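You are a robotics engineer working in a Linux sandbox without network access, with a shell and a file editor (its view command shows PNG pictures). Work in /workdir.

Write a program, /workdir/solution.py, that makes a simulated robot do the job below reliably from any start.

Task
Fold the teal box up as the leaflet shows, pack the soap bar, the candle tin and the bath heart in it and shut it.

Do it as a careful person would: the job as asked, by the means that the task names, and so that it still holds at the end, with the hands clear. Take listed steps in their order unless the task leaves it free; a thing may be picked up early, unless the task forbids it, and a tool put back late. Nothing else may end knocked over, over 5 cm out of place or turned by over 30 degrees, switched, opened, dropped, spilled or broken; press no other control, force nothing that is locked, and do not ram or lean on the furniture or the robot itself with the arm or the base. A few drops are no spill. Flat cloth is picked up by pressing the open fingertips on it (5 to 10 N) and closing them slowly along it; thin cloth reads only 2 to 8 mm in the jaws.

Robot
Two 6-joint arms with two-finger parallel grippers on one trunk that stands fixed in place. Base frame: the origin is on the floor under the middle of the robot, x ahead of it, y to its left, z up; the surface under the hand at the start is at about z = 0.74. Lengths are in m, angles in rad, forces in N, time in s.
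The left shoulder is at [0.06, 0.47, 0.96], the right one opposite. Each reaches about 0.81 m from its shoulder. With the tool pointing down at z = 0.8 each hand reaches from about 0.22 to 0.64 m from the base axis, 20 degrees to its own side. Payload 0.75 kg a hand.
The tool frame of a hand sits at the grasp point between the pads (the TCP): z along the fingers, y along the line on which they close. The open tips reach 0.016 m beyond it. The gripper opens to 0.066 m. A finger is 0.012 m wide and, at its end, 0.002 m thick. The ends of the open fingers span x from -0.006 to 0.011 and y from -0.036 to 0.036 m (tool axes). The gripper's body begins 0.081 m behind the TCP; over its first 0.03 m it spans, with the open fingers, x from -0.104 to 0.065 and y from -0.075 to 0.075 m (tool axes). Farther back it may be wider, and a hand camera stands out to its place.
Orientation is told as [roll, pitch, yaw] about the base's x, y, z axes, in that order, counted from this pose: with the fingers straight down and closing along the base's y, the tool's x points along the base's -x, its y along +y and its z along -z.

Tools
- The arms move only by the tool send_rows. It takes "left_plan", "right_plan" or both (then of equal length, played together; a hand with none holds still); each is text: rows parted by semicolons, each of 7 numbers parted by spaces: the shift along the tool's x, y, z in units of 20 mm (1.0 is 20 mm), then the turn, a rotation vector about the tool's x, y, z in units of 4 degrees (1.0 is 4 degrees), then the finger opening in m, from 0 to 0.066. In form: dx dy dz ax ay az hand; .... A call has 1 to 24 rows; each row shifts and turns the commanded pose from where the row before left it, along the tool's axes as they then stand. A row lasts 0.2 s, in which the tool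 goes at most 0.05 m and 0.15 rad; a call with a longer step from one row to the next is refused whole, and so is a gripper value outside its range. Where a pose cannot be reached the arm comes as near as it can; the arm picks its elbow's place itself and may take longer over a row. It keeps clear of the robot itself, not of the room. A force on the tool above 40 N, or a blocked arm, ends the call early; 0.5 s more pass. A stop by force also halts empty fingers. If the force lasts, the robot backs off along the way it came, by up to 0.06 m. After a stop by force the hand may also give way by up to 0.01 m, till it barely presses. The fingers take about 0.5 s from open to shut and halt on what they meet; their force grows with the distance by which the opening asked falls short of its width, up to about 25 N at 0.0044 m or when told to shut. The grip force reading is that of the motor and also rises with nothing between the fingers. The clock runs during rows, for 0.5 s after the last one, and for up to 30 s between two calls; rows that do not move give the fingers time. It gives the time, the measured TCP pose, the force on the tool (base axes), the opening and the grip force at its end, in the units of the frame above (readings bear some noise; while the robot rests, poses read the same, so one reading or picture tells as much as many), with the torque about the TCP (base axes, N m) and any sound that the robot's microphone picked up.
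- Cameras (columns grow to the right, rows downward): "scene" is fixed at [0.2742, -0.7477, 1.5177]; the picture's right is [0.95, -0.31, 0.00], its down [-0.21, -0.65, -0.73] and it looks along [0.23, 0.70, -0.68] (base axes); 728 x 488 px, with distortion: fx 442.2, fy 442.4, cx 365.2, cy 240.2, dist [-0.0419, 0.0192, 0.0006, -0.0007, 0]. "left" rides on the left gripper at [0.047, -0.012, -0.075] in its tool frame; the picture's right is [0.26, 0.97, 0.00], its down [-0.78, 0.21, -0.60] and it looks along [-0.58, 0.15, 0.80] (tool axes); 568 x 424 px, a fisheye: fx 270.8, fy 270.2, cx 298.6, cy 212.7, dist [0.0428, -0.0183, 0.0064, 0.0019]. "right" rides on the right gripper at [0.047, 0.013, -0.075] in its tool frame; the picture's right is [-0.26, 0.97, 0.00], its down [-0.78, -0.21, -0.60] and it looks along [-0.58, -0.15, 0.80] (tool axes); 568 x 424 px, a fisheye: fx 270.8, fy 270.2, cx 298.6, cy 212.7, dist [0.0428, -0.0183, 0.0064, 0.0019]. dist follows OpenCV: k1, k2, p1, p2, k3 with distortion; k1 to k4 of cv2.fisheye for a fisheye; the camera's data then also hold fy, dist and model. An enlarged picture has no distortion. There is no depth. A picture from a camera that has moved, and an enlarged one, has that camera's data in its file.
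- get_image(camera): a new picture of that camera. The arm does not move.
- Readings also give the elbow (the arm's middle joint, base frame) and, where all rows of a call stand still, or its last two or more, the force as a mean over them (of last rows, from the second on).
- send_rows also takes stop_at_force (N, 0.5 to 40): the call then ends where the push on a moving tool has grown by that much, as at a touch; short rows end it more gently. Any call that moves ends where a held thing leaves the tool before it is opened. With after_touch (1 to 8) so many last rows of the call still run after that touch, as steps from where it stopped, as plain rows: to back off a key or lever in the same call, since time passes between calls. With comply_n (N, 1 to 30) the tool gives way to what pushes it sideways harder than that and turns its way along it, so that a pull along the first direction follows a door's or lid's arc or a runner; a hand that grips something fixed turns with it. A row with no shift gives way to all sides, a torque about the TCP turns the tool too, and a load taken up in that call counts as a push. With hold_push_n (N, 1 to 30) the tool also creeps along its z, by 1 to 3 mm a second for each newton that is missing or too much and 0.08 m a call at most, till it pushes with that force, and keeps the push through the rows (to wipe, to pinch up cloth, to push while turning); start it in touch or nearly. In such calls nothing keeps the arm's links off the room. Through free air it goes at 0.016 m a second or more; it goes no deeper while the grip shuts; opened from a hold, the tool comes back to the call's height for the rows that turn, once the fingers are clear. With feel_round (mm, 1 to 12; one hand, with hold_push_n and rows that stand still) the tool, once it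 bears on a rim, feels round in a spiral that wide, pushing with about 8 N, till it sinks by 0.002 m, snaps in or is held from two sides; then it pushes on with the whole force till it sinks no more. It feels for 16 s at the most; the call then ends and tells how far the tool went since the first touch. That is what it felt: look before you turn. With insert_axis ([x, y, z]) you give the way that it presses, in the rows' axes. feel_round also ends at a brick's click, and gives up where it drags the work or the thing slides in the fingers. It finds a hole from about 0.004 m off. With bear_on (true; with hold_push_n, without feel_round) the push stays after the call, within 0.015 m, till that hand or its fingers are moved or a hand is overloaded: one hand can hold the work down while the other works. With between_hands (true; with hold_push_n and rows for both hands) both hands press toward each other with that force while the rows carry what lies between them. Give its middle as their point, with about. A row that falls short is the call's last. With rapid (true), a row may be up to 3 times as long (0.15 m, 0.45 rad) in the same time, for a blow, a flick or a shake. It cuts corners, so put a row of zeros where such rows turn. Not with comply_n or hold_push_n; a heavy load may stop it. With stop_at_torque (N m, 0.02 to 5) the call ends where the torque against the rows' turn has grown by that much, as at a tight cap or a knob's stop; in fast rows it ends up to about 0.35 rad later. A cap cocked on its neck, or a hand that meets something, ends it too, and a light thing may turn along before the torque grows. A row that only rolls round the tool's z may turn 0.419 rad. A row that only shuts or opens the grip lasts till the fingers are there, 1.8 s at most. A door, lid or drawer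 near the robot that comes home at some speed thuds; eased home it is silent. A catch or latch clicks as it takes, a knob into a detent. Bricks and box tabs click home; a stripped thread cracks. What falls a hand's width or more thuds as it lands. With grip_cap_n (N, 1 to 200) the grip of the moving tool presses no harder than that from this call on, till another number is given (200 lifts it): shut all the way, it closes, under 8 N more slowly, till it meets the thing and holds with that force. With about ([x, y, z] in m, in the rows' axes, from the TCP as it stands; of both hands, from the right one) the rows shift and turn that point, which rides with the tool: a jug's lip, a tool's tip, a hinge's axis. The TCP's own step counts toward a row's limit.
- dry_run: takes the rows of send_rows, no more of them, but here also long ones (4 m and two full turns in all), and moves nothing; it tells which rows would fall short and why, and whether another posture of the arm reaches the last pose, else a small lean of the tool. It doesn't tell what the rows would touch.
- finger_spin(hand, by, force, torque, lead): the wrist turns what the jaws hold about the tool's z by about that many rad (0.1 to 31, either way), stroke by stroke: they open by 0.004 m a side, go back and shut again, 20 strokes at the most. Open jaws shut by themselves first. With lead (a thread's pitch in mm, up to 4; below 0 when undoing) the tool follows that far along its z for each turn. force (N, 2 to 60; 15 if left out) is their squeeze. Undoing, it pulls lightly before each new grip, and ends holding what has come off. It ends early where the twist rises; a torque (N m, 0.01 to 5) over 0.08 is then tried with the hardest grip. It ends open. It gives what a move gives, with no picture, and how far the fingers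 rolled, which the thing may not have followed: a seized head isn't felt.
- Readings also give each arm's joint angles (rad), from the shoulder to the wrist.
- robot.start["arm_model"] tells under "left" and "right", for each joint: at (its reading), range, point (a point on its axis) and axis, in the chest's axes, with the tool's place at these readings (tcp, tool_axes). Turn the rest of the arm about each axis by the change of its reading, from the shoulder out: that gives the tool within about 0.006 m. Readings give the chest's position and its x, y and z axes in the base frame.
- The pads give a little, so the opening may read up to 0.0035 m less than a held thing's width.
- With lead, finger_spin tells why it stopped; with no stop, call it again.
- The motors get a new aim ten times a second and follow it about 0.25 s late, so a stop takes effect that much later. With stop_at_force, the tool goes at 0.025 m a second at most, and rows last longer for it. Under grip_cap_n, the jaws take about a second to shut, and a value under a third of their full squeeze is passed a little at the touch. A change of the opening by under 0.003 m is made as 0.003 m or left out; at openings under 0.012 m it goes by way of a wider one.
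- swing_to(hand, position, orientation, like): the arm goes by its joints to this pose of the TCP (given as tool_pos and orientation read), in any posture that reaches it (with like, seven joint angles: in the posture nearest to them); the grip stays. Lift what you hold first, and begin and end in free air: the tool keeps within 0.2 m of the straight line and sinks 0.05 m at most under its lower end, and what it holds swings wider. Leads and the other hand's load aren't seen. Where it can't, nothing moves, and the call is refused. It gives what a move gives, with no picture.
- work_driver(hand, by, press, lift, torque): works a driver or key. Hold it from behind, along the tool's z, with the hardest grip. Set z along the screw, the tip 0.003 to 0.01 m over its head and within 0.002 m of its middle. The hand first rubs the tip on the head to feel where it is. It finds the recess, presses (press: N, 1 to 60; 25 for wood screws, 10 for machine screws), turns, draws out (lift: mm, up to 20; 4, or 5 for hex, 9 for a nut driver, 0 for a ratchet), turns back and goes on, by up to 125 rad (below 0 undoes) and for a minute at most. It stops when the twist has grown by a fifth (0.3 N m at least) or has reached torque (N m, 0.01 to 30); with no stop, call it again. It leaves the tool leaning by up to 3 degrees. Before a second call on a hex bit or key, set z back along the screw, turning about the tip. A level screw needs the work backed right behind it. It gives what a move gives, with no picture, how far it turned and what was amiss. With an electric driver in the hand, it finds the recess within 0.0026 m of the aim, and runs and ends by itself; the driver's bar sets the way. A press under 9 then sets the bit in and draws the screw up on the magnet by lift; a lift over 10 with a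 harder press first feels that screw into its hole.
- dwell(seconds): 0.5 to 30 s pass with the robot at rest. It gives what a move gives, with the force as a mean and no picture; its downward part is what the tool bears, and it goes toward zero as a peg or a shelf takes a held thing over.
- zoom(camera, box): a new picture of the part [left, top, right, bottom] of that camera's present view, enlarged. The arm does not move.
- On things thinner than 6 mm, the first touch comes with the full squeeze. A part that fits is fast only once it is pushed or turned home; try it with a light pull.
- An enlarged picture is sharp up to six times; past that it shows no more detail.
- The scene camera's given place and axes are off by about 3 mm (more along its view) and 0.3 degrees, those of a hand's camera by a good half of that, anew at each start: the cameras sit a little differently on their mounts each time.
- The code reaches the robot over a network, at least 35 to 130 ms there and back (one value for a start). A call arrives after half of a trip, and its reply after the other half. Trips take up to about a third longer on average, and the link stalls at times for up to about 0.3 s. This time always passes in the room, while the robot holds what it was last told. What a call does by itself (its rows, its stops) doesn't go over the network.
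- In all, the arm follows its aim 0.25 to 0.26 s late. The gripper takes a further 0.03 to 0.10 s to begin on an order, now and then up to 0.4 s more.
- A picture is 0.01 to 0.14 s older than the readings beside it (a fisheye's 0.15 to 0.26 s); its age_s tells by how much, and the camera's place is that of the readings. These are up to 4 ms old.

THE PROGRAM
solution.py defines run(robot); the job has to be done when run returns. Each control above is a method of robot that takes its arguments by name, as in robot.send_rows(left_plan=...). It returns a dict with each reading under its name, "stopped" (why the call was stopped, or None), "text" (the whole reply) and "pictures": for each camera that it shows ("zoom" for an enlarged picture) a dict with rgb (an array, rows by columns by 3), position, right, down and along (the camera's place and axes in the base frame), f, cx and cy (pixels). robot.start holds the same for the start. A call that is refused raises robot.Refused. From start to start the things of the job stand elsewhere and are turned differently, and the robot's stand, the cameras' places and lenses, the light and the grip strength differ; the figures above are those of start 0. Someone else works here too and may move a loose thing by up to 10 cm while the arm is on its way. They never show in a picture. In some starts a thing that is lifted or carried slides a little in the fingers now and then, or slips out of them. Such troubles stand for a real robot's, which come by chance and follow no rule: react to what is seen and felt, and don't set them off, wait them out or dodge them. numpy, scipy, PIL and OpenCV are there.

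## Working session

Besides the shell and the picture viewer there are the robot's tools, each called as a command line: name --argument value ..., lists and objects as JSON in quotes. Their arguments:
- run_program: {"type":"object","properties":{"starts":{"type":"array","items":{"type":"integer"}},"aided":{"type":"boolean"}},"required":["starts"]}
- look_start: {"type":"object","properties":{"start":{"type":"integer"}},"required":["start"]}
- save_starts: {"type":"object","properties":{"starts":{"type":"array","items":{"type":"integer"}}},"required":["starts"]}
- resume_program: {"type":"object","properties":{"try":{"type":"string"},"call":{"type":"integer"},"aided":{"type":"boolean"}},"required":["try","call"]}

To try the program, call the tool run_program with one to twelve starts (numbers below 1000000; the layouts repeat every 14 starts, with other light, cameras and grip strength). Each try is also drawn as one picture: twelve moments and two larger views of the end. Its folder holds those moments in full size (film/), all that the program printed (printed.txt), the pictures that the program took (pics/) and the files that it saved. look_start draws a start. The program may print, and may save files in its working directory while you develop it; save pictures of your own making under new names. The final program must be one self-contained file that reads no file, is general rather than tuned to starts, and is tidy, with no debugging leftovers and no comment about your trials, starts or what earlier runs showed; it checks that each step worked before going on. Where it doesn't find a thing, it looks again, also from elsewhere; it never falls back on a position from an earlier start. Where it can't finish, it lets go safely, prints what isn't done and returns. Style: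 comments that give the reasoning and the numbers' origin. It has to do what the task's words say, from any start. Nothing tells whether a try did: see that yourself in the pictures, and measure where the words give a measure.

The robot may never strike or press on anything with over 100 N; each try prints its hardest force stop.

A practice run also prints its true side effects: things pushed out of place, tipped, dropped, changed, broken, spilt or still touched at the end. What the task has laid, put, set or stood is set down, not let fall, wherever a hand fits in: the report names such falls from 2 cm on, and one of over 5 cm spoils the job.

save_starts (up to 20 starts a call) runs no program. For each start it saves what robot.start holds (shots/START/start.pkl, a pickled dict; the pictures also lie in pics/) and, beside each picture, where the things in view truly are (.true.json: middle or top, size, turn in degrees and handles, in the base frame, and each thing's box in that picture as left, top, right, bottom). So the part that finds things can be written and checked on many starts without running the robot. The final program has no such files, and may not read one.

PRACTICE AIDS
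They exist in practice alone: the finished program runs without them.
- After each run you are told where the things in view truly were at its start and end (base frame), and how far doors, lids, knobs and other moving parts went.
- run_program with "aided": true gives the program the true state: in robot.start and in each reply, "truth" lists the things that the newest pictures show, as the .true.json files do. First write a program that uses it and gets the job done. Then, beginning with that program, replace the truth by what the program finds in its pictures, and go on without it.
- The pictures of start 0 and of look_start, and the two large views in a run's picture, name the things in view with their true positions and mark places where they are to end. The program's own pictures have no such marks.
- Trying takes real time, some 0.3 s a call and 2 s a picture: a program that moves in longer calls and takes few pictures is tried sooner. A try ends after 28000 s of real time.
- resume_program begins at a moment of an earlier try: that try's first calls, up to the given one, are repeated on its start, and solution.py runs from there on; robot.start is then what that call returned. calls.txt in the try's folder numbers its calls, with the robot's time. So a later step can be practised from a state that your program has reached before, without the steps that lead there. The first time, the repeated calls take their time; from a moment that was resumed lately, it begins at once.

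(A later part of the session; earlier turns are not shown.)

run_program --starts '[138,139,140,141,142,144,145,146,147,148,185,193]'

```text
start 138: the program ran to its end; ended at 1208 s after 554 calls; force stops 1, the hardest at 40 N; side effects: none; picture: runs/081_start138/film.png
truly, at the start (base frame, m): teal box middle [0.411, -0.077, 0.741], turned 168.0 degrees; soap bar middle [0.59, 0.301, 0.752], turned -109.0 degrees; teal box inside top [0.411, -0.079, 0.743], turned 168.0 degrees; candle tin middle [0.51, -0.481, 0.753], turned -84.0 degrees; bath heart middle [0.244, 0.162, 0.751], turned -169.0 degrees; teal box right front ear middle [0.326, 0.061, 0.741], turned to -0.0 degrees (shut 90.0, open 0.0); teal box inner wall middle [0.448, 0.094, 0.741], turned to 0.0 degrees (shut 90.0, open 0.0); teal box wall top middle [0.442, 0.066, 0.741], turned to -0.0 degrees (shut 90.0, open 0.0); teal box front wall middle [0.436, 0.038, 0.741], turned to -0.0 degrees (shut 90.0, open 0.0); teal box right back ear middle [0.277, -0.168, 0.741], turned to 0.0 degrees (shut 90.0, open 0.0); teal box right side middle [0.301, -0.054, 0.741], turned to 0.0 degrees (shut 90.0, open 0.0); teal box back wall middle [0.387, -0.192, 0.741], turned to -0.0 degrees (shut 90.0, open 0.0); teal box right lid wing middle [0.263, -0.283, 0.741], turned to 0.0 degrees (shut 90.0, open 0.0); teal box lid middle [0.363, -0.301, 0.741], turned to 0.0 degrees (shut 90.0, open 0.0); teal box left front ear middle [0.545, 0.014, 0.741], turned to -0.0 degrees (shut 90.0, open 0.0); teal box left back ear middle [0.496, -0.215, 0.741], turned to 0.0 degrees (shut 90.0, open 0.0)
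truly, at the end (base frame, m): teal box wall top middle [0.364, 0.178, 0.792], turned to 94.1 degrees (shut 90.0, open 0.0); teal box front wall middle [0.364, 0.181, 0.767], turned to 89.5 degrees (shut 90.0, open 0.0); teal box inner wall middle [0.364, 0.174, 0.767], turned to 85.2 degrees (shut 90.0, open 0.0); teal box lid flap middle [0.365, 0.17, 0.767], turned to 85.8 degrees (shut 90.0, open 0.0); teal box lid middle [0.373, 0.083, 0.79], turned to 93.9 degrees (shut 90.0, open 0.0); teal box right side middle [0.286, 0.082, 0.767], turned to 89.9 degrees (shut 90.0, open 0.0); teal box left side middle [0.458, 0.097, 0.767], turned to 89.9 degrees (shut 90.0, open 0.0); teal box back wall middle [0.38, -0.003, 0.767], turned to 87.6 degrees (shut 90.0, open 0.0)
truly, parts that move: teal box right front ear turns from 90 (shut) to 0 (open) degrees: -0 at the start, -62.5 to 172 on the way, 89.6 at the end; teal box inner wall turns from 90 (shut) to 0 (open) degrees: 0 at the start, 0 to 109.5 on the way, 85.2 at the end; teal box wall top turns from 90 (shut) to 0 (open) degrees: -0 at the start, -0 to 94.9 on the way, 94.1 at the end; teal box front wall turns from 90 (shut) to 0 (open) degrees: -0 at the start, -0.1 to 90.9 on the way, 89.5 at the end; teal box right back ear turns from 90 (shut) to 0 (open) degrees: 0 at the start, -62.5 to 172 on the way, 89.5 at the end; teal box right side turns from 90 (shut) to 0 (open) degrees: 0 at the start, 0 to 156 on the way, 89.9 at the end; teal box back wall turns from 90 (shut) to 0 (open) degrees: -0 at the start, -0.1 to 90.7 on the way, 87.6 at the end; teal box right lid wing turns from 90 (shut) to 0 (open) degrees: 0 at the start, 0 to 169.9 on the way, 91.2 at the end
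Backing off: the jaws missed the soap bar.
Backing off: stopped in row 3 (left hand): the force on the tool passed its limit at 40 N (the readings are from after the stop); the commanded pose is now the measured one.
The box is folded, packed and shut.

start 139: the program ran to its end; ended at 974 s after 432 calls; force stops 0; side effects: none; picture: runs/081_start139/film.png
truly, at the start (base frame, m): teal box middle [0.351, 0.048, 0.741], turned 158.0 degrees; soap bar middle [0.324, 0.281, 0.752], turned -140.0 degrees; teal box inside top [0.35, 0.047, 0.743], turned 158.0 degrees; candle tin middle [0.55, -0.397, 0.753], turned 53.0 degrees; bath heart middle [0.379, 0.409, 0.751], turned -101.0 degrees; teal box back wall middle [0.306, -0.061, 0.741], turned to -0.0 degrees (shut 90.0, open 0.0); teal box left back ear middle [0.41, -0.102, 0.741], turned to 0.0 degrees (shut 90.0, open 0.0); teal box lid middle [0.264, -0.164, 0.741], turned to 0.0 degrees (shut 90.0, open 0.0); teal box left lid wing middle [0.357, -0.206, 0.741], turned to 0.0 degrees (shut 90.0, open 0.0); teal box right back ear middle [0.203, -0.018, 0.741], turned to 0.0 degrees (shut 90.0, open 0.0); teal box left side middle [0.455, 0.006, 0.741], turned to 0.0 degrees (shut 90.0, open 0.0); teal box right front ear middle [0.291, 0.199, 0.741], turned to -0.0 degrees (shut 90.0, open 0.0); teal box inner wall middle [0.417, 0.21, 0.741], turned to 0.0 degrees (shut 90.0, open 0.0); teal box wall top middle [0.406, 0.183, 0.741], turned to -0.0 degrees (shut 90.0, open 0.0); teal box front wall middle [0.395, 0.157, 0.741], turned to -0.0 degrees (shut 90.0, open 0.0); teal box right lid wing middle [0.168, -0.129, 0.741], turned to 0.0 degrees (shut 90.0, open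 0.0)
truly, at the end (base frame, m): teal box wall top middle [0.393, 0.119, 0.792], turned to 91.9 degrees (shut 90.0, open 0.0); teal box front wall middle [0.394, 0.123, 0.767], turned to 89.4 degrees (shut 90.0, open 0.0); teal box lid flap middle [0.393, 0.111, 0.769], turned to 86.7 degrees (shut 90.0, open 0.0); teal box inner wall middle [0.393, 0.116, 0.767], turned to 87.3 degrees (shut 90.0, open 0.0); teal box lid middle [0.386, 0.024, 0.791], turned to 93.0 degrees (shut 90.0, open 0.0); teal box right lid wing middle [0.305, 0.033, 0.771], turned to 92.2 degrees (shut 90.0, open 0.0); teal box right side middle [0.3, 0.038, 0.767], turned to 90.0 degrees (shut 90.0, open 0.0); teal box left side middle [0.473, 0.025, 0.767], turned to 89.5 degrees (shut 90.0, open 0.0); teal box back wall middle [0.38, -0.061, 0.767], turned to 87.6 degrees (shut 90.0, open 0.0); leaflet middle [0.654, 0.01, 0.873], turned -98.0 degrees
truly, parts that move: teal box back wall turns from 90 (shut) to 0 (open) degrees: -0 at the start, -1.2 to 90.5 on the way, 87.6 at the end; teal box left back ear turns from 90 (shut) to 0 (open) degrees: 0 at the start, -48.7 to 172 on the way, 90.2 at the end; teal box lid turns from 90 (shut) to 0 (open) degrees: 0 at the start, -1.4 to 93 on the way, 93 at the end; teal box left lid wing turns from 90 (shut) to 0 (open) degrees: 0 at the start, 0 to 172 on the way, 92.7 at the end; teal box right back ear turns from 90 (shut) to 0 (open) degrees: 0 at the start, -70.8 to 172 on the way, 90.5 at the end; teal box left side turns from 90 (shut) to 0 (open) degrees: 0 at the start, 0 to 152.3 on the way, 89.5 at the end; teal box right front ear turns from 90 (shut) to 0 (open) degrees: -0 at the start, -70.8 to 172 on the way, 89.6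 at the end; teal box inner wall turns from 90 (shut) to 0 (open) degrees: 0 at the start, 0 to 109.3 on the way, 87.3 at the end
The box is folded, packed and shut.

start 140: the program ran to its end; ended at 1053 s after 452 calls; force stops 0; side effects: none; picture: runs/081_start140/film.png
truly, at the start (base frame, m): teal box middle [0.484, 0.045, 0.741], turned 160.0 degrees; soap bar middle [0.57, 0.464, 0.752], turned -30.0 degrees; teal box inside top [0.484, 0.044, 0.743], turned 160.0 degrees; candle tin middle [0.568, -0.456, 0.753], turned -98.0 degrees; bath heart middle [0.492, 0.314, 0.751], turned 144.0 degrees; teal box right back ear middle [0.339, -0.026, 0.741], turned to 0.0 degrees (shut 90.0, open 0.0); teal box right lid wing middle [0.309, -0.139, 0.741], turned to 0.0 degrees (shut 90.0, open 0.0); teal box right side middle [0.379, 0.083, 0.741], turned to 0.0 degrees (shut 90.0, open 0.0); teal box right front ear middle [0.419, 0.194, 0.741], turned to -0.0 degrees (shut 90.0, open 0.0); teal box back wall middle [0.444, -0.065, 0.741], turned to -0.0 degrees (shut 90.0, open 0.0); teal box lid middle [0.406, -0.17, 0.741], turned to 0.0 degrees (shut 90.0, open 0.0); teal box front wall middle [0.524, 0.156, 0.741], turned to -0.0 degrees (shut 90.0, open 0.0); teal box wall top middle [0.534, 0.183, 0.741], turned to -0.0 degrees (shut 90.0, open 0.0); teal box lid flap middle [0.37, -0.271, 0.741], turned to 0.0 degrees (shut 90.0, open 0.0); teal box inner wall middle [0.544, 0.209, 0.741], turned to 0.0 degrees (shut 90.0, open 0.0); teal box left lid wing middle [0.501, -0.208, 0.741], turned to 0.0 degrees (shut 90.0, open 0.0)
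truly, at the end (base frame, m): teal box wall top middle [0.379, 0.126, 0.792], turned to 94.1 degrees (shut 90.0, open 0.0); teal box lid flap middle [0.378, 0.118, 0.771], turned to 87.3 degrees (shut 90.0, open 0.0); teal box front wall middle [0.379, 0.13, 0.767], turned to 89.5 degrees (shut 90.0, open 0.0); teal box inner wall middle [0.379, 0.123, 0.767], turned to 85.1 degrees (shut 90.0, open 0.0); teal box lid middle [0.371, 0.031, 0.792], turned to 92.4 degrees (shut 90.0, open 0.0); teal box right side middle [0.286, 0.045, 0.767], turned to 90.3 degrees (shut 90.0, open 0.0); teal box left side middle [0.457, 0.031, 0.767], turned to 91.4 degrees (shut 90.0, open 0.0); teal box back wall middle [0.364, -0.054, 0.767], turned to 87.6 degrees (shut 90.0, open 0.0)
truly, parts that move: teal box right back ear turns from 90 (shut) to 0 (open) degrees: 0 at the start, -74.5 to 172 on the way, 90.6 at the end; teal box right lid wing turns from 90 (shut) to 0 (open) degrees: 0 at the start, 0 to 172 on the way, 93.3 at the end; teal box right side turns from 90 (shut) to 0 (open) degrees: 0 at the start, 0 to 159.7 on the way, 90.3 at the end; teal box right front ear turns from 90 (shut) to 0 (open) degrees: -0 at the start, -74.6 to 172 on the way, 89.6 at the end; teal box back wall turns from 90 (shut) to 0 (open) degrees: -0 at the start, -1.3 to 90.5 on the way, 87.6 at the end; teal box lid turns from 90 (shut) to 0 (open) degrees: 0 at the start, 0 to 92.4 on the way, 92.4 at the end; teal box front wall turns from 90 (shut) to 0 (open) degrees: -0 at the start, -0.1 to 90.8 on the way, 89.5 at the end; teal box wall top turns from 90 (shut) to 0 (open) degrees: -0 at the start, -0 to 98.2 on the way, 94.1 at the end
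The box is folded, packed and shut.

start 141: the program ran to its end; ended at 1037 s after 449 calls; force stops 0; side effects: none; picture: runs/081_start141/film.png
truly, at the start (base frame, m): teal box middle [0.387, 0.161, 0.741], turned -168.0 degrees; soap bar middle [0.552, 0.415, 0.752], turned 126.0 degrees; teal box inside top [0.387, 0.16, 0.743], turned -168.0 degrees; candle tin middle [0.442, -0.313, 0.753], turned 90.0 degrees; bath heart middle [0.461, 0.416, 0.751], turned -27.0 degrees; teal box inner wall middle [0.35, 0.332, 0.741], turned to 0.0 degrees (shut 90.0, open 0.0); teal box right back ear middle [0.302, 0.024, 0.741], turned to 0.0 degrees (shut 90.0, open 0.0); teal box wall top middle [0.356, 0.304, 0.741], turned to -0.0 degrees (shut 90.0, open 0.0); teal box left front ear middle [0.471, 0.3, 0.741], turned to -0.0 degrees (shut 90.0, open 0.0); teal box front wall middle [0.362, 0.276, 0.741], turned to -0.0 degrees (shut 90.0, open 0.0); teal box right lid wing middle [0.337, -0.088, 0.741], turned to 0.0 degrees (shut 90.0, open 0.0); teal box back wall middle [0.412, 0.047, 0.741], turned to -0.0 degrees (shut 90.0, open 0.0); teal box right side middle [0.277, 0.138, 0.741], turned to 0.0 degrees (shut 90.0, open 0.0); teal box lid middle [0.436, -0.063, 0.741], turned to 0.0 degrees (shut 90.0, open 0.0); teal box right front ear middle [0.253, 0.252, 0.741], turned to -0.0 degrees (shut 90.0, open 0.0); teal box left side middle [0.497, 0.185, 0.741], turned to 0.0 degrees (shut 90.0, open 0.0)
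truly, at the end (base frame, m): teal box wall top middle [0.384, 0.124, 0.792], turned to 93.9 degrees (shut 90.0, open 0.0); teal box lid flap middle [0.383, 0.116, 0.776], turned to 88.4 degrees (shut 90.0, open 0.0); teal box front wall middle [0.384, 0.128, 0.767], turned to 89.5 degrees (shut 90.0, open 0.0); teal box lid middle [0.378, 0.029, 0.795], turned to 91.0 degrees (shut 90.0, open 0.0); teal box right lid wing middle [0.297, 0.037, 0.775], turned to 90.0 degrees (shut 90.0, open 0.0); teal box right side middle [0.292, 0.041, 0.767], turned to 89.7 degrees (shut 90.0, open 0.0); teal box left side middle [0.465, 0.031, 0.767], turned to 90.7 degrees (shut 90.0, open 0.0); teal box back wall middle [0.373, -0.057, 0.767], turned to 87.4 degrees (shut 90.0, open 0.0); leaflet middle [0.739, 0.031, 0.873], turned -78.0 degrees
truly, parts that move: teal box inner wall turns from 90 (shut) to 0 (open) degrees: 0 at the start, 0 to 109.3 on the way, 85.2 at the end; teal box right back ear turns from 90 (shut) to 0 (open) degrees: 0 at the start, -47 to 172 on the way, 89.4 at the end; teal box wall top turns from 90 (shut) to 0 (open) degrees: -0 at the start, -0.2 to 98.2 on the way, 93.9 at the end; teal box left front ear turns from 90 (shut) to 0 (open) degrees: -0 at the start, -68.3 to 171.3 on the way, 89.6 at the end; teal box front wall turns from 90 (shut) to 0 (open) degrees: -0 at the start, -0.1 to 91 on the way, 89.5 at the end; teal box right lid wing turns from 90 (shut) to 0 (open) degrees: 0 at the start, 0 to 167.9 on the way, 90 at the end; teal box back wall turns from 90 (shut) to 0 (open) degrees: -0 at the start, -0.2 to 90.5 on the way, 87.4 at the end; teal box right side turns from 90 (shut) to 0 (open) degrees: 0 at the start,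 0 to 151.6 on the way, 89.7 at the end
The box is folded, packed and shut.

start 142: the program ran to its end; ended at 1129 s after 500 calls; force stops 0; side effects: none; picture: runs/081_start142/film.png
truly, at the start (base frame, m): teal box middle [0.418, -0.001, 0.741], turned 170.0 degrees; soap bar middle [0.474, 0.287, 0.752], turned -82.0 degrees; teal box inside top [0.417, -0.003, 0.743], turned 170.0 degrees; candle tin middle [0.499, -0.473, 0.753], turned -91.0 degrees; bath heart middle [0.566, 0.275, 0.751], turned -69.0 degrees; teal box right back ear middle [0.287, -0.096, 0.741], turned to 0.0 degrees (shut 90.0, open 0.0); teal box back wall middle [0.397, -0.117, 0.741], turned to -0.0 degrees (shut 90.0, open 0.0); teal box right lid wing middle [0.276, -0.212, 0.741], turned to 0.0 degrees (shut 90.0, open 0.0); teal box lid middle [0.377, -0.227, 0.741], turned to 0.0 degrees (shut 90.0, open 0.0); teal box right side middle [0.307, 0.019, 0.741], turned to 0.0 degrees (shut 90.0, open 0.0); teal box right front ear middle [0.328, 0.134, 0.741], turned to -0.0 degrees (shut 90.0, open 0.0); teal box left back ear middle [0.507, -0.136, 0.741], turned to 0.0 degrees (shut 90.0, open 0.0); teal box left lid wing middle [0.477, -0.248, 0.741], turned to 0.0 degrees (shut 90.0, open 0.0); teal box front wall middle [0.438, 0.114, 0.741], turned to -0.0 degrees (shut 90.0, open 0.0); teal box lid flap middle [0.358, -0.333, 0.741], turned to 0.0 degrees (shut 90.0, open 0.0); teal box wall top middle [0.443, 0.143, 0.741], turned to -0.0 degrees (shut 90.0, open 0.0)
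truly, at the end (base frame, m): teal box wall top middle [0.386, 0.128, 0.792], turned to 93.8 degrees (shut 90.0, open 0.0); teal box lid flap middle [0.386, 0.12, 0.775], turned to 88.2 degrees (shut 90.0, open 0.0); teal box front wall middle [0.387, 0.132, 0.767], turned to 89.5 degrees (shut 90.0, open 0.0); teal box lid middle [0.378, 0.033, 0.794], turned to 91.2 degrees (shut 90.0, open 0.0); teal box right lid wing middle [0.298, 0.044, 0.775], turned to 92.1 degrees (shut 90.0, open 0.0); teal box right side middle [0.293, 0.047, 0.767], turned to 89.7 degrees (shut 90.0, open 0.0); teal box left side middle [0.465, 0.033, 0.767], turned to 89.7 degrees (shut 90.0, open 0.0); teal box back wall middle [0.371, -0.052, 0.767], turned to 87.4 degrees (shut 90.0, open 0.0)
truly, parts that move: teal box right back ear turns from 90 (shut) to 0 (open) degrees: 0 at the start, -71.7 to 172 on the way, 89.5 at the end; teal box back wall turns from 90 (shut) to 0 (open) degrees: -0 at the start, -0.7 to 90.5 on the way, 87.4 at the end; teal box right lid wing turns from 90 (shut) to 0 (open) degrees: 0 at the start, 0 to 171.4 on the way, 92.1 at the end; teal box lid turns from 90 (shut) to 0 (open) degrees: 0 at the start, -1.4 to 91.3 on the way, 91.2 at the end; teal box right side turns from 90 (shut) to 0 (open) degrees: 0 at the start, 0 to 158.8 on the way, 89.7 at the end; teal box right front ear turns from 90 (shut) to 0 (open) degrees: -0 at the start, -71.7 to 172 on the way, 89.6 at the end; teal box left back ear turns from 90 (shut) to 0 (open) degrees: 0 at the start, -69.5 to 172 on the way, 89.4 at the end; teal box left lid wing turns from 90 (shut) to 0 (open) degrees: 0 at the start, 0 to 172 on the way, 93.1 at the end
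The box is folded, packed and shut.

start 144: the program ran to its end; ended at 989 s after 445 calls; force stops 1, the hardest at 40 N; side effects: none; picture: runs/081_start144/film.png
truly, at the start (base frame, m): teal box middle [0.368, -0.004, 0.741], turned 178.0 degrees; soap bar middle [0.3, 0.245, 0.752], turned 112.0 degrees; teal box inside top [0.368, -0.006, 0.743], turned 178.0 degrees; candle tin middle [0.528, -0.404, 0.753], turned 135.0 degrees; bath heart middle [0.546, 0.358, 0.751], turned 119.0 degrees; teal box inner wall middle [0.374, 0.171, 0.741], turned to 0.0 degrees (shut 90.0, open 0.0); teal box wall top middle [0.373, 0.142, 0.741], turned to -0.0 degrees (shut 90.0, open 0.0); teal box front wall middle [0.372, 0.113, 0.741], turned to -0.0 degrees (shut 90.0, open 0.0); teal box left front ear middle [0.484, 0.11, 0.741], turned to -0.0 degrees (shut 90.0, open 0.0); teal box right front ear middle [0.26, 0.117, 0.741], turned to -0.0 degrees (shut 90.0, open 0.0); teal box right back ear middle [0.252, -0.117, 0.741], turned to 0.0 degrees (shut 90.0, open 0.0); teal box right side middle [0.256, 0.0, 0.741], turned to 0.0 degrees (shut 90.0, open 0.0); teal box left side middle [0.48, -0.008, 0.741], turned to 0.0 degrees (shut 90.0, open 0.0); teal box back wall middle [0.364, -0.121, 0.741], turned to -0.0 degrees (shut 90.0, open 0.0); teal box right lid wing middle [0.259, -0.233, 0.741], turned to 0.0 degrees (shut 90.0, open 0.0); teal box lid middle [0.361, -0.233, 0.741], turned to 0.0 degrees (shut 90.0, open 0.0)
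truly, at the end (base frame, m): teal box wall top middle [0.373, 0.127, 0.792], turned to 94.0 degrees (shut 90.0, open 0.0); teal box lid flap middle [0.373, 0.119, 0.775], turned to 88.2 degrees (shut 90.0, open 0.0); teal box front wall middle [0.373, 0.13, 0.767], turned to 89.5 degrees (shut 90.0, open 0.0); teal box lid middle [0.37, 0.031, 0.794], turned to 91.3 degrees (shut 90.0, open 0.0); teal box right lid wing middle [0.289, 0.038, 0.774], turned to 92.2 degrees (shut 90.0, open 0.0); teal box right side middle [0.284, 0.041, 0.767], turned to 90.1 degrees (shut 90.0, open 0.0); teal box left side middle [0.457, 0.036, 0.767], turned to 90.0 degrees (shut 90.0, open 0.0); teal box back wall middle [0.367, -0.054, 0.767], turned to 87.5 degrees (shut 90.0, open 0.0); leaflet middle [0.695, -0.024, 0.873], turned -83.0 degrees
truly, parts that move: teal box inner wall turns from 90 (shut) to 0 (open) degrees: 0 at the start, 0 to 109.3 on the way, 85.2 at the end; teal box wall top turns from 90 (shut) to 0 (open) degrees: -0 at the start, -0 to 97.9 on the way, 94 at the end; teal box front wall turns from 90 (shut) to 0 (open) degrees: -0 at the start, -0.1 to 90.7 on the way, 89.5 at the end; teal box left front ear turns from 90 (shut) to 0 (open) degrees: -0 at the start, -74.9 to 167.2 on the way, 89.6 at the end; teal box right front ear turns from 90 (shut) to 0 (open) degrees: -0 at the start, -61.6 to 172 on the way, 89.6 at the end; teal box right back ear turns from 90 (shut) to 0 (open) degrees: 0 at the start, -61.5 to 172 on the way, 90.1 at the end; teal box right side turns from 90 (shut) to 0 (open) degrees: 0 at the start, 0 to 155.7 on the way, 90.1 at the end; teal box left side turns from 90 (shut) to 0 (open) degrees: 0 at the start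, 0 to 159.8 on the way, 90 at the end
Backing off: stopped in row 2 (left hand): the force on the tool passed its limit at 40 N (the readings are from after the stop); the commanded pose is now the measured one.
The box is folded, packed and shut.

start 145: the program ran to its end; ended at 1174 s after 527 calls; force stops 0; side effects: none; picture: runs/081_start145/film.png
truly, at the start (base frame, m): teal box middle [0.282, 0.0, 0.741], turned 153.0 degrees; soap bar middle [0.232, 0.289, 0.752], turned -63.0 degrees; teal box inside top [0.281, -0.002, 0.743], turned 153.0 degrees; candle tin middle [0.378, -0.512, 0.753], turned 132.0 degrees; bath heart middle [0.402, 0.317, 0.751], turned 137.0 degrees; teal box inner wall middle [0.362, 0.155, 0.741], turned to -0.0 degrees (shut 90.0, open 0.0); teal box left back ear middle [0.327, -0.156, 0.741], turned to 0.0 degrees (shut 90.0, open 0.0); teal box wall top middle [0.349, 0.129, 0.741], turned to -0.0 degrees (shut 90.0, open 0.0); teal box front wall middle [0.336, 0.104, 0.741], turned to -0.0 degrees (shut 90.0, open 0.0); teal box left side middle [0.381, -0.052, 0.741], turned to 0.0 degrees (shut 90.0, open 0.0); teal box back wall middle [0.227, -0.104, 0.741], turned to -0.0 degrees (shut 90.0, open 0.0); teal box right front ear middle [0.236, 0.156, 0.741], turned to -0.0 degrees (shut 90.0, open 0.0); teal box left lid wing middle [0.265, -0.254, 0.741], turned to 0.0 degrees (shut 90.0, open 0.0); teal box left front ear middle [0.435, 0.052, 0.741], turned to -0.0 degrees (shut 90.0, open 0.0); teal box lid middle [0.176, -0.204, 0.741], turned to 0.0 degrees (shut 90.0, open 0.0); leaflet middle [0.62, 0.036, 0.873], turned -80.0 degrees
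truly, at the end (base frame, m): teal box wall top middle [0.359, 0.092, 0.792], turned to 94.0 degrees (shut 90.0, open 0.0); teal box front wall middle [0.359, 0.095, 0.767], turned to 89.5 degrees (shut 90.0, open 0.0); teal box inner wall middle [0.36, 0.088, 0.767], turned to 85.2 degrees (shut 90.0, open 0.0); teal box lid flap middle [0.361, 0.084, 0.769], turned to 86.6 degrees (shut 90.0, open 0.0); teal box lid middle [0.373, -0.003, 0.791], turned to 93.2 degrees (shut 90.0, open 0.0); teal box left side middle [0.458, 0.017, 0.767], turned to 89.7 degrees (shut 90.0, open 0.0); teal box right lid wing middle [0.292, -0.011, 0.771], turned to 90.7 degrees (shut 90.0, open 0.0); teal box right side middle [0.286, -0.008, 0.767], turned to 90.0 degrees (shut 90.0, open 0.0); leaflet middle [0.62, 0.036, 0.873], turned -80.0 degrees; teal box back wall middle [0.385, -0.087, 0.767], turned to 87.6 degrees (shut 90.0, open 0.0)
truly, parts that move: teal box inner wall turns from 90 (shut) to 0 (open) degrees: -0 at the start, -0 to 108.4 on the way, 85.2 at the end; teal box left back ear turns from 90 (shut) to 0 (open) degrees: 0 at the start, -38.8 to 164.5 on the way, 89.5 at the end; teal box wall top turns from 90 (shut) to 0 (open) degrees: -0 at the start, -0 to 96.9 on the way, 94 at the end; teal box front wall turns from 90 (shut) to 0 (open) degrees: -0 at the start, -0.1 to 90.9 on the way, 89.5 at the end; teal box left side turns from 90 (shut) to 0 (open) degrees: 0 at the start, 0 to 149.6 on the way, 89.7 at the end; teal box back wall turns from 90 (shut) to 0 (open) degrees: -0 at the start, -0.1 to 90.5 on the way, 87.6 at the end; teal box right front ear turns from 90 (shut) to 0 (open) degrees: -0 at the start, -65.7 to 172 on the way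, 89.6 at the end; teal box left lid wing turns from 90 (shut) to 0 (open) degrees: 0 at the start, 0 to 171.9 on the way, 92.3 at the end
The box is folded, packed and shut.

start 146: the program ran to its end; ended at 1033 s after 461 calls; force stops 0; side effects: none; picture: runs/081_start146/film.png
truly, at the start (base frame, m): teal box middle [0.327, 0.05, 0.741], turned 176.0 degrees; soap bar middle [0.234, 0.406, 0.752], turned -56.0 degrees; teal box inside top [0.327, 0.049, 0.743], turned 176.0 degrees; candle tin middle [0.408, -0.341, 0.753], turned 153.0 degrees; bath heart middle [0.516, 0.257, 0.751], turned -151.0 degrees; teal box inner wall middle [0.339, 0.225, 0.741], turned to 0.0 degrees (shut 90.0, open 0.0); teal box wall top middle [0.337, 0.196, 0.741], turned to -0.0 degrees (shut 90.0, open 0.0); teal box front wall middle [0.335, 0.167, 0.741], turned to -0.0 degrees (shut 90.0, open 0.0); teal box back wall middle [0.318, -0.067, 0.741], turned to -0.0 degrees (shut 90.0, open 0.0); teal box left front ear middle [0.447, 0.16, 0.741], turned to -0.0 degrees (shut 90.0, open 0.0); teal box right back ear middle [0.207, -0.058, 0.741], turned to 0.0 degrees (shut 90.0, open 0.0); teal box right side middle [0.215, 0.058, 0.741], turned to 0.0 degrees (shut 90.0, open 0.0); teal box lid middle [0.311, -0.178, 0.741], turned to 0.0 degrees (shut 90.0, open 0.0); teal box left back ear middle [0.43, -0.074, 0.741], turned to 0.0 degrees (shut 90.0, open 0.0); teal box right front ear middle [0.223, 0.176, 0.741], turned to -0.0 degrees (shut 90.0, open 0.0); teal box right lid wing middle [0.209, -0.174, 0.741], turned to 0.0 degrees (shut 90.0, open 0.0)
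truly, at the end (base frame, m): teal box wall top middle [0.377, 0.134, 0.792], turned to 94.2 degrees (shut 90.0, open 0.0); teal box front wall middle [0.377, 0.137, 0.767], turned to 89.5 degrees (shut 90.0, open 0.0); teal box lid flap middle [0.376, 0.125, 0.77], turned to 86.8 degrees (shut 90.0, open 0.0); teal box inner wall middle [0.377, 0.13, 0.767], turned to 85.0 degrees (shut 90.0, open 0.0); teal box lid middle [0.374, 0.038, 0.792], turned to 92.9 degrees (shut 90.0, open 0.0); teal box right lid wing middle [0.293, 0.043, 0.772], turned to 91.2 degrees (shut 90.0, open 0.0); teal box right side middle [0.288, 0.047, 0.767], turned to 90.5 degrees (shut 90.0, open 0.0); teal box left side middle [0.46, 0.043, 0.767], turned to 91.5 degrees (shut 90.0, open 0.0); teal box back wall middle [0.372, -0.048, 0.767], turned to 87.6 degrees (shut 90.0, open 0.0)
truly, parts that move: teal box inner wall turns from 90 (shut) to 0 (open) degrees: 0 at the start, -0.1 to 109.3 on the way, 85 at the end; teal box wall top turns from 90 (shut) to 0 (open) degrees: -0 at the start, -0 to 98.3 on the way, 94.2 at the end; teal box front wall turns from 90 (shut) to 0 (open) degrees: -0 at the start, -0.1 to 90.8 on the way, 89.5 at the end; teal box back wall turns from 90 (shut) to 0 (open) degrees: -0 at the start, -0.7 to 90.5 on the way, 87.6 at the end; teal box left front ear turns from 90 (shut) to 0 (open) degrees: -0 at the start, -75.2 to 168.3 on the way, 89.6 at the end; teal box right back ear turns from 90 (shut) to 0 (open) degrees: 0 at the start, -70.6 to 172 on the way, 89.5 at the end; teal box right side turns from 90 (shut) to 0 (open) degrees: 0 at the start, 0 to 158.5 on the way, 90.5 at the end; teal box lid turns from 90 (shut) to 0 (open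) degrees: 0 at the start, -0.1 to 92.9 on the way, 92.9 at the end
Backing off: stopped in row 4 (left hand): the held thing left the tool; the commanded pose is now the measured one.
The box is folded, packed and shut.

start 147: the program ran to its end; ended at 1040 s after 471 calls; force stops 0; side effects: none; picture: runs/081_start147/film.png
truly, at the start (base frame, m): teal box middle [0.377, 0.031, 0.741], turned 171.0 degrees; soap bar middle [0.629, 0.256, 0.752], turned -62.0 degrees; teal box inside top [0.377, 0.03, 0.743], turned 171.0 degrees; candle tin middle [0.544, -0.276, 0.753], turned -43.0 degrees; bath heart middle [0.403, 0.335, 0.751], turned -8.0 degrees; teal box inner wall middle [0.404, 0.204, 0.741], turned to 0.0 degrees (shut 90.0, open 0.0); teal box back wall middle [0.36, -0.084, 0.741], turned to -0.0 degrees (shut 90.0, open 0.0); teal box wall top middle [0.4, 0.176, 0.741], turned to -0.0 degrees (shut 90.0, open 0.0); teal box front wall middle [0.395, 0.147, 0.741], turned to -0.0 degrees (shut 90.0, open 0.0); teal box right back ear middle [0.249, -0.067, 0.741], turned to 0.0 degrees (shut 90.0, open 0.0); teal box lid middle [0.343, -0.195, 0.741], turned to 0.0 degrees (shut 90.0, open 0.0); teal box right front ear middle [0.285, 0.165, 0.741], turned to -0.0 degrees (shut 90.0, open 0.0); teal box right lid wing middle [0.241, -0.183, 0.741], turned to 0.0 degrees (shut 90.0, open 0.0); teal box left back ear middle [0.47, -0.101, 0.741], turned to 0.0 degrees (shut 90.0, open 0.0); teal box left front ear middle [0.506, 0.131, 0.741], turned to -0.0 degrees (shut 90.0, open 0.0); teal box left lid wing middle [0.443, -0.214, 0.741], turned to 0.0 degrees (shut 90.0, open 0.0)
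truly, at the end (base frame, m): teal box wall top middle [0.363, 0.138, 0.792], turned to 93.9 degrees (shut 90.0, open 0.0); teal box lid flap middle [0.363, 0.13, 0.772], turned to 87.5 degrees (shut 90.0, open 0.0); teal box front wall middle [0.363, 0.142, 0.767], turned to 89.5 degrees (shut 90.0, open 0.0); teal box inner wall middle [0.363, 0.134, 0.767], turned to 85.3 degrees (shut 90.0, open 0.0); teal box lid middle [0.36, 0.043, 0.793], turned to 92.2 degrees (shut 90.0, open 0.0); teal box right lid wing middle [0.279, 0.048, 0.773], turned to 93.0 degrees (shut 90.0, open 0.0); teal box right side middle [0.274, 0.052, 0.767], turned to 90.1 degrees (shut 90.0, open 0.0); teal box left side middle [0.446, 0.047, 0.767], turned to 91.5 degrees (shut 90.0, open 0.0); teal box back wall middle [0.358, -0.043, 0.767], turned to 87.6 degrees (shut 90.0, open 0.0)
truly, parts that move: teal box inner wall turns from 90 (shut) to 0 (open) degrees: 0 at the start, 0 to 109.5 on the way, 85.3 at the end; teal box back wall turns from 90 (shut) to 0 (open) degrees: -0 at the start, -1.1 to 90.5 on the way, 87.6 at the end; teal box wall top turns from 90 (shut) to 0 (open) degrees: -0 at the start, -0 to 96.9 on the way, 93.9 at the end; teal box front wall turns from 90 (shut) to 0 (open) degrees: -0 at the start, -0.1 to 90.6 on the way, 89.5 at the end; teal box right back ear turns from 90 (shut) to 0 (open) degrees: 0 at the start, -71.4 to 172 on the way, 90.3 at the end; teal box lid turns from 90 (shut) to 0 (open) degrees: 0 at the start, -1.4 to 92.2 on the way, 92.2 at the end; teal box right front ear turns from 90 (shut) to 0 (open) degrees: -0 at the start, -71.4 to 172 on the way, 89.6 at the end; teal box right lid wing turns from 90 (shut) to 0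 (open) degrees: 0 at the start, 0 to 172 on the way, 93 at the end
Backing off: the jaws missed the candle tin.
The box is folded, packed and shut.

start 148: the program ran to its end; ended at 1076 s after 483 calls; force stops 1, the hardest at 44 N; side effects: none; picture: runs/081_start148/film.png
truly, at the start (base frame, m): teal box middle [0.389, 0.11, 0.741], turned 174.0 degrees; soap bar middle [0.572, 0.12, 0.752], turned -113.0 degrees; teal box inside top [0.389, 0.108, 0.743], turned 174.0 degrees; candle tin middle [0.564, -0.203, 0.753], turned 83.0 degrees; bath heart middle [0.403, 0.371, 0.751], turned -23.0 degrees; teal box wall top middle [0.405, 0.255, 0.741], turned to -0.0 degrees (shut 90.0, open 0.0); teal box front wall middle [0.402, 0.227, 0.741], turned to -0.0 degrees (shut 90.0, open 0.0); teal box lid middle [0.365, -0.118, 0.741], turned to 0.0 degrees (shut 90.0, open 0.0); teal box inner wall middle [0.408, 0.284, 0.741], turned to 0.0 degrees (shut 90.0, open 0.0); teal box right lid wing middle [0.263, -0.111, 0.741], turned to 0.0 degrees (shut 90.0, open 0.0); teal box back wall middle [0.377, -0.007, 0.741], turned to -0.0 degrees (shut 90.0, open 0.0); teal box right front ear middle [0.29, 0.239, 0.741], turned to -0.0 degrees (shut 90.0, open 0.0); teal box right back ear middle [0.265, 0.006, 0.741], turned to 0.0 degrees (shut 90.0, open 0.0); teal box left front ear middle [0.513, 0.215, 0.741], turned to -0.0 degrees (shut 90.0, open 0.0); teal box lid flap middle [0.354, -0.225, 0.741], turned to 0.0 degrees (shut 90.0, open 0.0); teal box left lid wing middle [0.466, -0.132, 0.741], turned to 0.0 degrees (shut 90.0, open 0.0)
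truly, at the end (base frame, m): teal box wall top middle [0.38, 0.134, 0.792], turned to 94.0 degrees (shut 90.0, open 0.0); teal box front wall middle [0.38, 0.137, 0.767], turned to 89.5 degrees (shut 90.0, open 0.0); teal box lid flap middle [0.379, 0.125, 0.769], turned to 86.6 degrees (shut 90.0, open 0.0); teal box inner wall middle [0.38, 0.13, 0.767], turned to 85.2 degrees (shut 90.0, open 0.0); teal box lid middle [0.376, 0.038, 0.791], turned to 93.1 degrees (shut 90.0, open 0.0); teal box right lid wing middle [0.295, 0.045, 0.771], turned to 91.3 degrees (shut 90.0, open 0.0); teal box right side middle [0.29, 0.049, 0.767], turned to 90.1 degrees (shut 90.0, open 0.0); teal box left side middle [0.462, 0.042, 0.767], turned to 90.2 degrees (shut 90.0, open 0.0); teal box back wall middle [0.372, -0.047, 0.767], turned to 87.7 degrees (shut 90.0, open 0.0); leaflet middle [0.76, 0.143, 0.873], turned -88.0 degrees
truly, parts that move: teal box wall top turns from 90 (shut) to 0 (open) degrees: -0 at the start, -0.3 to 97.4 on the way, 94 at the end; teal box front wall turns from 90 (shut) to 0 (open) degrees: -0 at the start, -0.1 to 90.9 on the way, 89.5 at the end; teal box lid turns from 90 (shut) to 0 (open) degrees: 0 at the start, 0 to 93.1 on the way, 93.1 at the end; teal box inner wall turns from 90 (shut) to 0 (open) degrees: 0 at the start, 0 to 109.4 on the way, 85.2 at the end; teal box right lid wing turns from 90 (shut) to 0 (open) degrees: 0 at the start, 0 to 169.9 on the way, 91.3 at the end; teal box back wall turns from 90 (shut) to 0 (open) degrees: -0 at the start, -0.3 to 90.6 on the way, 87.7 at the end; teal box right front ear turns from 90 (shut) to 0 (open) degrees: -0 at the start, -70.3 to 172 on the way, 89.6 at the end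; teal box right back ear turns from 90 (shut) to 0 (open) degrees: 0 at the start, -70.3 to 172 on the way, 90.8 at the end
Backing off: the jaws missed the candle tin.
Backing off: stopped in row 1 (right hand): the force on the tool passed its limit at 44 N (the readings are from after the stop); the commanded pose is now the measured one.
The box is folded, packed and shut.

start 185: the program ran to its end; ended at 1044 s after 456 calls; force stops 0; side effects: none; picture: runs/081_start185/film.png
truly, at the start (base frame, m): teal box middle [0.386, -0.167, 0.741], turned 14.0 degrees; soap bar middle [0.598, 0.287, 0.752], turned -10.0 degrees; teal box inside top [0.385, -0.166, 0.743], turned 14.0 degrees; candle tin middle [0.446, -0.468, 0.753], turned 71.0 degrees; bath heart middle [0.282, 0.26, 0.751], turned 35.0 degrees; teal box right lid wing middle [0.427, 0.083, 0.741], turned to 0.0 degrees (shut 90.0, open 0.0); teal box lid flap middle [0.302, 0.159, 0.741], turned to 0.0 degrees (shut 90.0, open 0.0); teal box lid middle [0.329, 0.055, 0.741], turned to 0.0 degrees (shut 90.0, open 0.0); teal box right back ear middle [0.465, -0.026, 0.741], turned to 0.0 degrees (shut 90.0, open 0.0); teal box left side middle [0.277, -0.195, 0.741], turned to 0.0 degrees (shut 90.0, open 0.0); teal box left lid wing middle [0.229, 0.033, 0.741], turned to 0.0 degrees (shut 90.0, open 0.0); teal box front wall middle [0.415, -0.281, 0.741], turned to -0.0 degrees (shut 90.0, open 0.0); teal box back wall middle [0.357, -0.054, 0.741], turned to -0.0 degrees (shut 90.0, open 0.0); teal box wall top middle [0.422, -0.309, 0.741], turned to -0.0 degrees (shut 90.0, open 0.0); teal box left front ear middle [0.306, -0.309, 0.741], turned to -0.0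 degrees (shut 90.0, open 0.0); teal box right side middle [0.494, -0.139, 0.741], turned to 0.0 degrees (shut 90.0, open 0.0)
truly, at the end (base frame, m): teal box wall top middle [0.371, -0.137, 0.792], turned to 94.1 degrees (shut 90.0, open 0.0); teal box front wall middle [0.371, -0.14, 0.767], turned to 89.5 degrees (shut 90.0, open 0.0); teal box lid flap middle [0.371, -0.129, 0.77], turned to 86.8 degrees (shut 90.0, open 0.0); teal box inner wall middle [0.371, -0.133, 0.767], turned to 85.0 degrees (shut 90.0, open 0.0); teal box lid middle [0.366, -0.041, 0.792], turned to 93.0 degrees (shut 90.0, open 0.0); teal box left lid wing middle [0.286, -0.048, 0.772], turned to 93.1 degrees (shut 90.0, open 0.0); teal box left side middle [0.28, -0.052, 0.767], turned to 90.2 degrees (shut 90.0, open 0.0); teal box right side middle [0.452, -0.044, 0.767], turned to 91.5 degrees (shut 90.0, open 0.0); teal box back wall middle [0.362, 0.044, 0.767], turned to 87.7 degrees (shut 90.0, open 0.0); leaflet middle [0.724, -0.01, 0.873], turned -90.0 degrees
truly, parts that move: teal box right lid wing turns from 90 (shut) to 0 (open) degrees: 0 at the start, 0 to 172 on the way, 93.6 at the end; teal box lid flap turns from 90 (shut) to 0 (open) degrees: 0 at the start, 0 to 126.2 on the way, 86.8 at the end; teal box lid turns from 90 (shut) to 0 (open) degrees: 0 at the start, -1.6 to 93 on the way, 93 at the end; teal box right back ear turns from 90 (shut) to 0 (open) degrees: 0 at the start, -75.6 to 172 on the way, 91.2 at the end; teal box left side turns from 90 (shut) to 0 (open) degrees: 0 at the start, 0 to 158.9 on the way, 90.2 at the end; teal box left lid wing turns from 90 (shut) to 0 (open) degrees: 0 at the start, 0 to 172 on the way, 93.1 at the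 end; teal box front wall turns from 90 (shut) to 0 (open) degrees: -0 at the start, -0.1 to 90.8 on the way, 89.5 at the end; teal box back wall turns from 90 (shut) to 0 (open) degrees: -0 at the start, -0.2 to 90.5 on the way, 87.7 at the end
The box is folded, packed and shut.

start 193: the program ran to its end; ended at 1238 s after 532 calls; force stops 0; side effects: none; picture: runs/081_start193/film.png
truly, at the start (base frame, m): teal box middle [0.44, -0.056, 0.741], turned -7.0 degrees; soap bar middle [0.328, 0.366, 0.752], turned -107.0 degrees; teal box inside top [0.441, -0.054, 0.743], turned -7.0 degrees; candle tin middle [0.587, -0.309, 0.753], turned 100.0 degrees; bath heart middle [0.482, 0.382, 0.751], turned 118.0 degrees; teal box left lid wing middle [0.369, 0.188, 0.741], turned to 0.0 degrees (shut 90.0, open 0.0); teal box left front ear middle [0.314, -0.159, 0.741], turned to -0.0 degrees (shut 90.0, open 0.0); teal box left side middle [0.329, -0.042, 0.741], turned to 0.0 degrees (shut 90.0, open 0.0); teal box lid middle [0.469, 0.171, 0.741], turned to 0.0 degrees (shut 90.0, open 0.0); teal box front wall middle [0.426, -0.172, 0.741], turned to -0.0 degrees (shut 90.0, open 0.0); teal box left back ear middle [0.344, 0.074, 0.741], turned to 0.0 degrees (shut 90.0, open 0.0); teal box wall top middle [0.422, -0.201, 0.741], turned to -0.0 degrees (shut 90.0, open 0.0); teal box lid flap middle [0.483, 0.278, 0.741], turned to 0.0 degrees (shut 90.0, open 0.0); teal box inner wall middle [0.418, -0.229, 0.741], turned to 0.0 degrees (shut 90.0, open 0.0); teal box back wall middle [0.455, 0.06, 0.741], turned to -0.0 degrees (shut 90.0, open 0.0); teal box right lid wing middle [0.571, 0.162, 0.741], turned to 0.0 degrees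 (shut 90.0, open 0.0)
truly, at the end (base frame, m): teal box wall top middle [0.369, -0.134, 0.792], turned to 94.0 degrees (shut 90.0, open 0.0); teal box front wall middle [0.369, -0.137, 0.767], turned to 89.5 degrees (shut 90.0, open 0.0); teal box lid flap middle [0.369, -0.126, 0.769], turned to 86.8 degrees (shut 90.0, open 0.0); teal box inner wall middle [0.369, -0.13, 0.767], turned to 85.2 degrees (shut 90.0, open 0.0); teal box lid middle [0.369, -0.038, 0.792], turned to 93.0 degrees (shut 90.0, open 0.0); teal box left lid wing middle [0.288, -0.042, 0.772], turned to 93.3 degrees (shut 90.0, open 0.0); teal box left side middle [0.282, -0.046, 0.767], turned to 89.7 degrees (shut 90.0, open 0.0); teal box right side middle [0.456, -0.045, 0.767], turned to 90.1 degrees (shut 90.0, open 0.0); teal box back wall middle [0.369, 0.047, 0.767], turned to 87.6 degrees (shut 90.0, open 0.0)
truly, parts that move: teal box left lid wing turns from 90 (shut) to 0 (open) degrees: 0 at the start, 0 to 172 on the way, 93.3 at the end; teal box left front ear turns from 90 (shut) to 0 (open) degrees: -0 at the start, -50.9 to 172 on the way, 89.6 at the end; teal box left side turns from 90 (shut) to 0 (open) degrees: 0 at the start, 0 to 152.6 on the way, 89.7 at the end; teal box lid turns from 90 (shut) to 0 (open) degrees: 0 at the start, -1.5 to 93 on the way, 93 at the end; teal box front wall turns from 90 (shut) to 0 (open) degrees: -0 at the start, -0.1 to 90.7 on the way, 89.5 at the end; teal box left back ear turns from 90 (shut) to 0 (open) degrees: 0 at the start, -50.9 to 172 on the way, 90.5 at the end; teal box wall top turns from 90 (shut) to 0 (open) degrees: -0 at the start, -0.4 to 97.7 on the way, 94 at the end; teal box lid flap turns from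 90 (shut) to 0 (open) degrees: 0 at the start, 0 to 123.7 on the way, 86.8 at the end
The box is folded, packed and shut.
```

```bash
cd /workdir; md5sum solution.py; ls -d runs/081*; ls runs/081_start138; ls runs/081_start138/pics | tail -20; ls runs/081_start138/film
```

```text
b4f06935d78bf165b6b43e3c6e97d426  solution.py
runs/081_start138
runs/081_start139
runs/081_start140
runs/081_start141
runs/081_start142
runs/081_start144
runs/081_start145
runs/081_start146
runs/081_start147
runs/081_start148
runs/081_start185
runs/081_start193
calls.txt
film
film.png
pics
printed.txt
solution.py
536_right.json
536_right.png
538_right.json
538_right.png
563_left.json
563_left.png
564_right.json
564_right.png
566_right.json
566_right.png
577_left.json
577_left.png
578_right.json
578_right.png
580_right.json
580_right.png
607_left.json
607_left.png
608_right.json
608_right.png
00_0s.png
01_33s.png
02_84s.png
03_135s.png
04_207s.png
05_300s.png
06_376s.png
07_516s.png
08_721s.png
09_899s.png
10_1052s.png
11_1208s.png
```

```bash
cd /workdir; for s in 138 144 148 146; do echo == $s; grep -n -i "stop\|force" runs/081_start$s/calls.txt | grep -v stop_at_force | head -10; head -3 runs/081_start$s/calls.txt; wc -l runs/081_start$s/calls.txt; cat runs/081_start$s/printed.txt | tail -8; done
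```

```text
== 138
1 9.2 s send_rows
2 9.4 s get_image
3 9.6 s get_image
554 runs/081_start138/calls.txt
Backing off: the jaws missed the soap bar.
Backing off: stopped in row 3 (left hand): the force on the tool passed its limit at 40 N (the readings are from after the stop); the commanded pose is now the measured one.
The box is folded, packed and shut.
== 144
1 7.4 s send_rows
2 10.6 s send_rows
3 10.6 s get_image
445 runs/081_start144/calls.txt
Backing off: stopped in row 2 (left hand): the force on the tool passed its limit at 40 N (the readings are from after the stop); the commanded pose is now the measured one.
The box is folded, packed and shut.
== 148
1 7.3 s send_rows
2 10.3 s send_rows
3 10.5 s get_image
483 runs/081_start148/calls.txt
Backing off: the jaws missed the candle tin.
Backing off: stopped in row 1 (right hand): the force on the tool passed its limit at 44 N (the readings are from after the stop); the commanded pose is now the measured one.
The box is folded, packed and shut.
== 146
1 6.7 s send_rows
2 9.9 s send_rows
3 9.9 s get_image
461 runs/081_start146/calls.txt
Backing off: stopped in row 4 (left hand): the held thing left the tool; the commanded pose is now the measured one.
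The box is folded, packed and shut.
```

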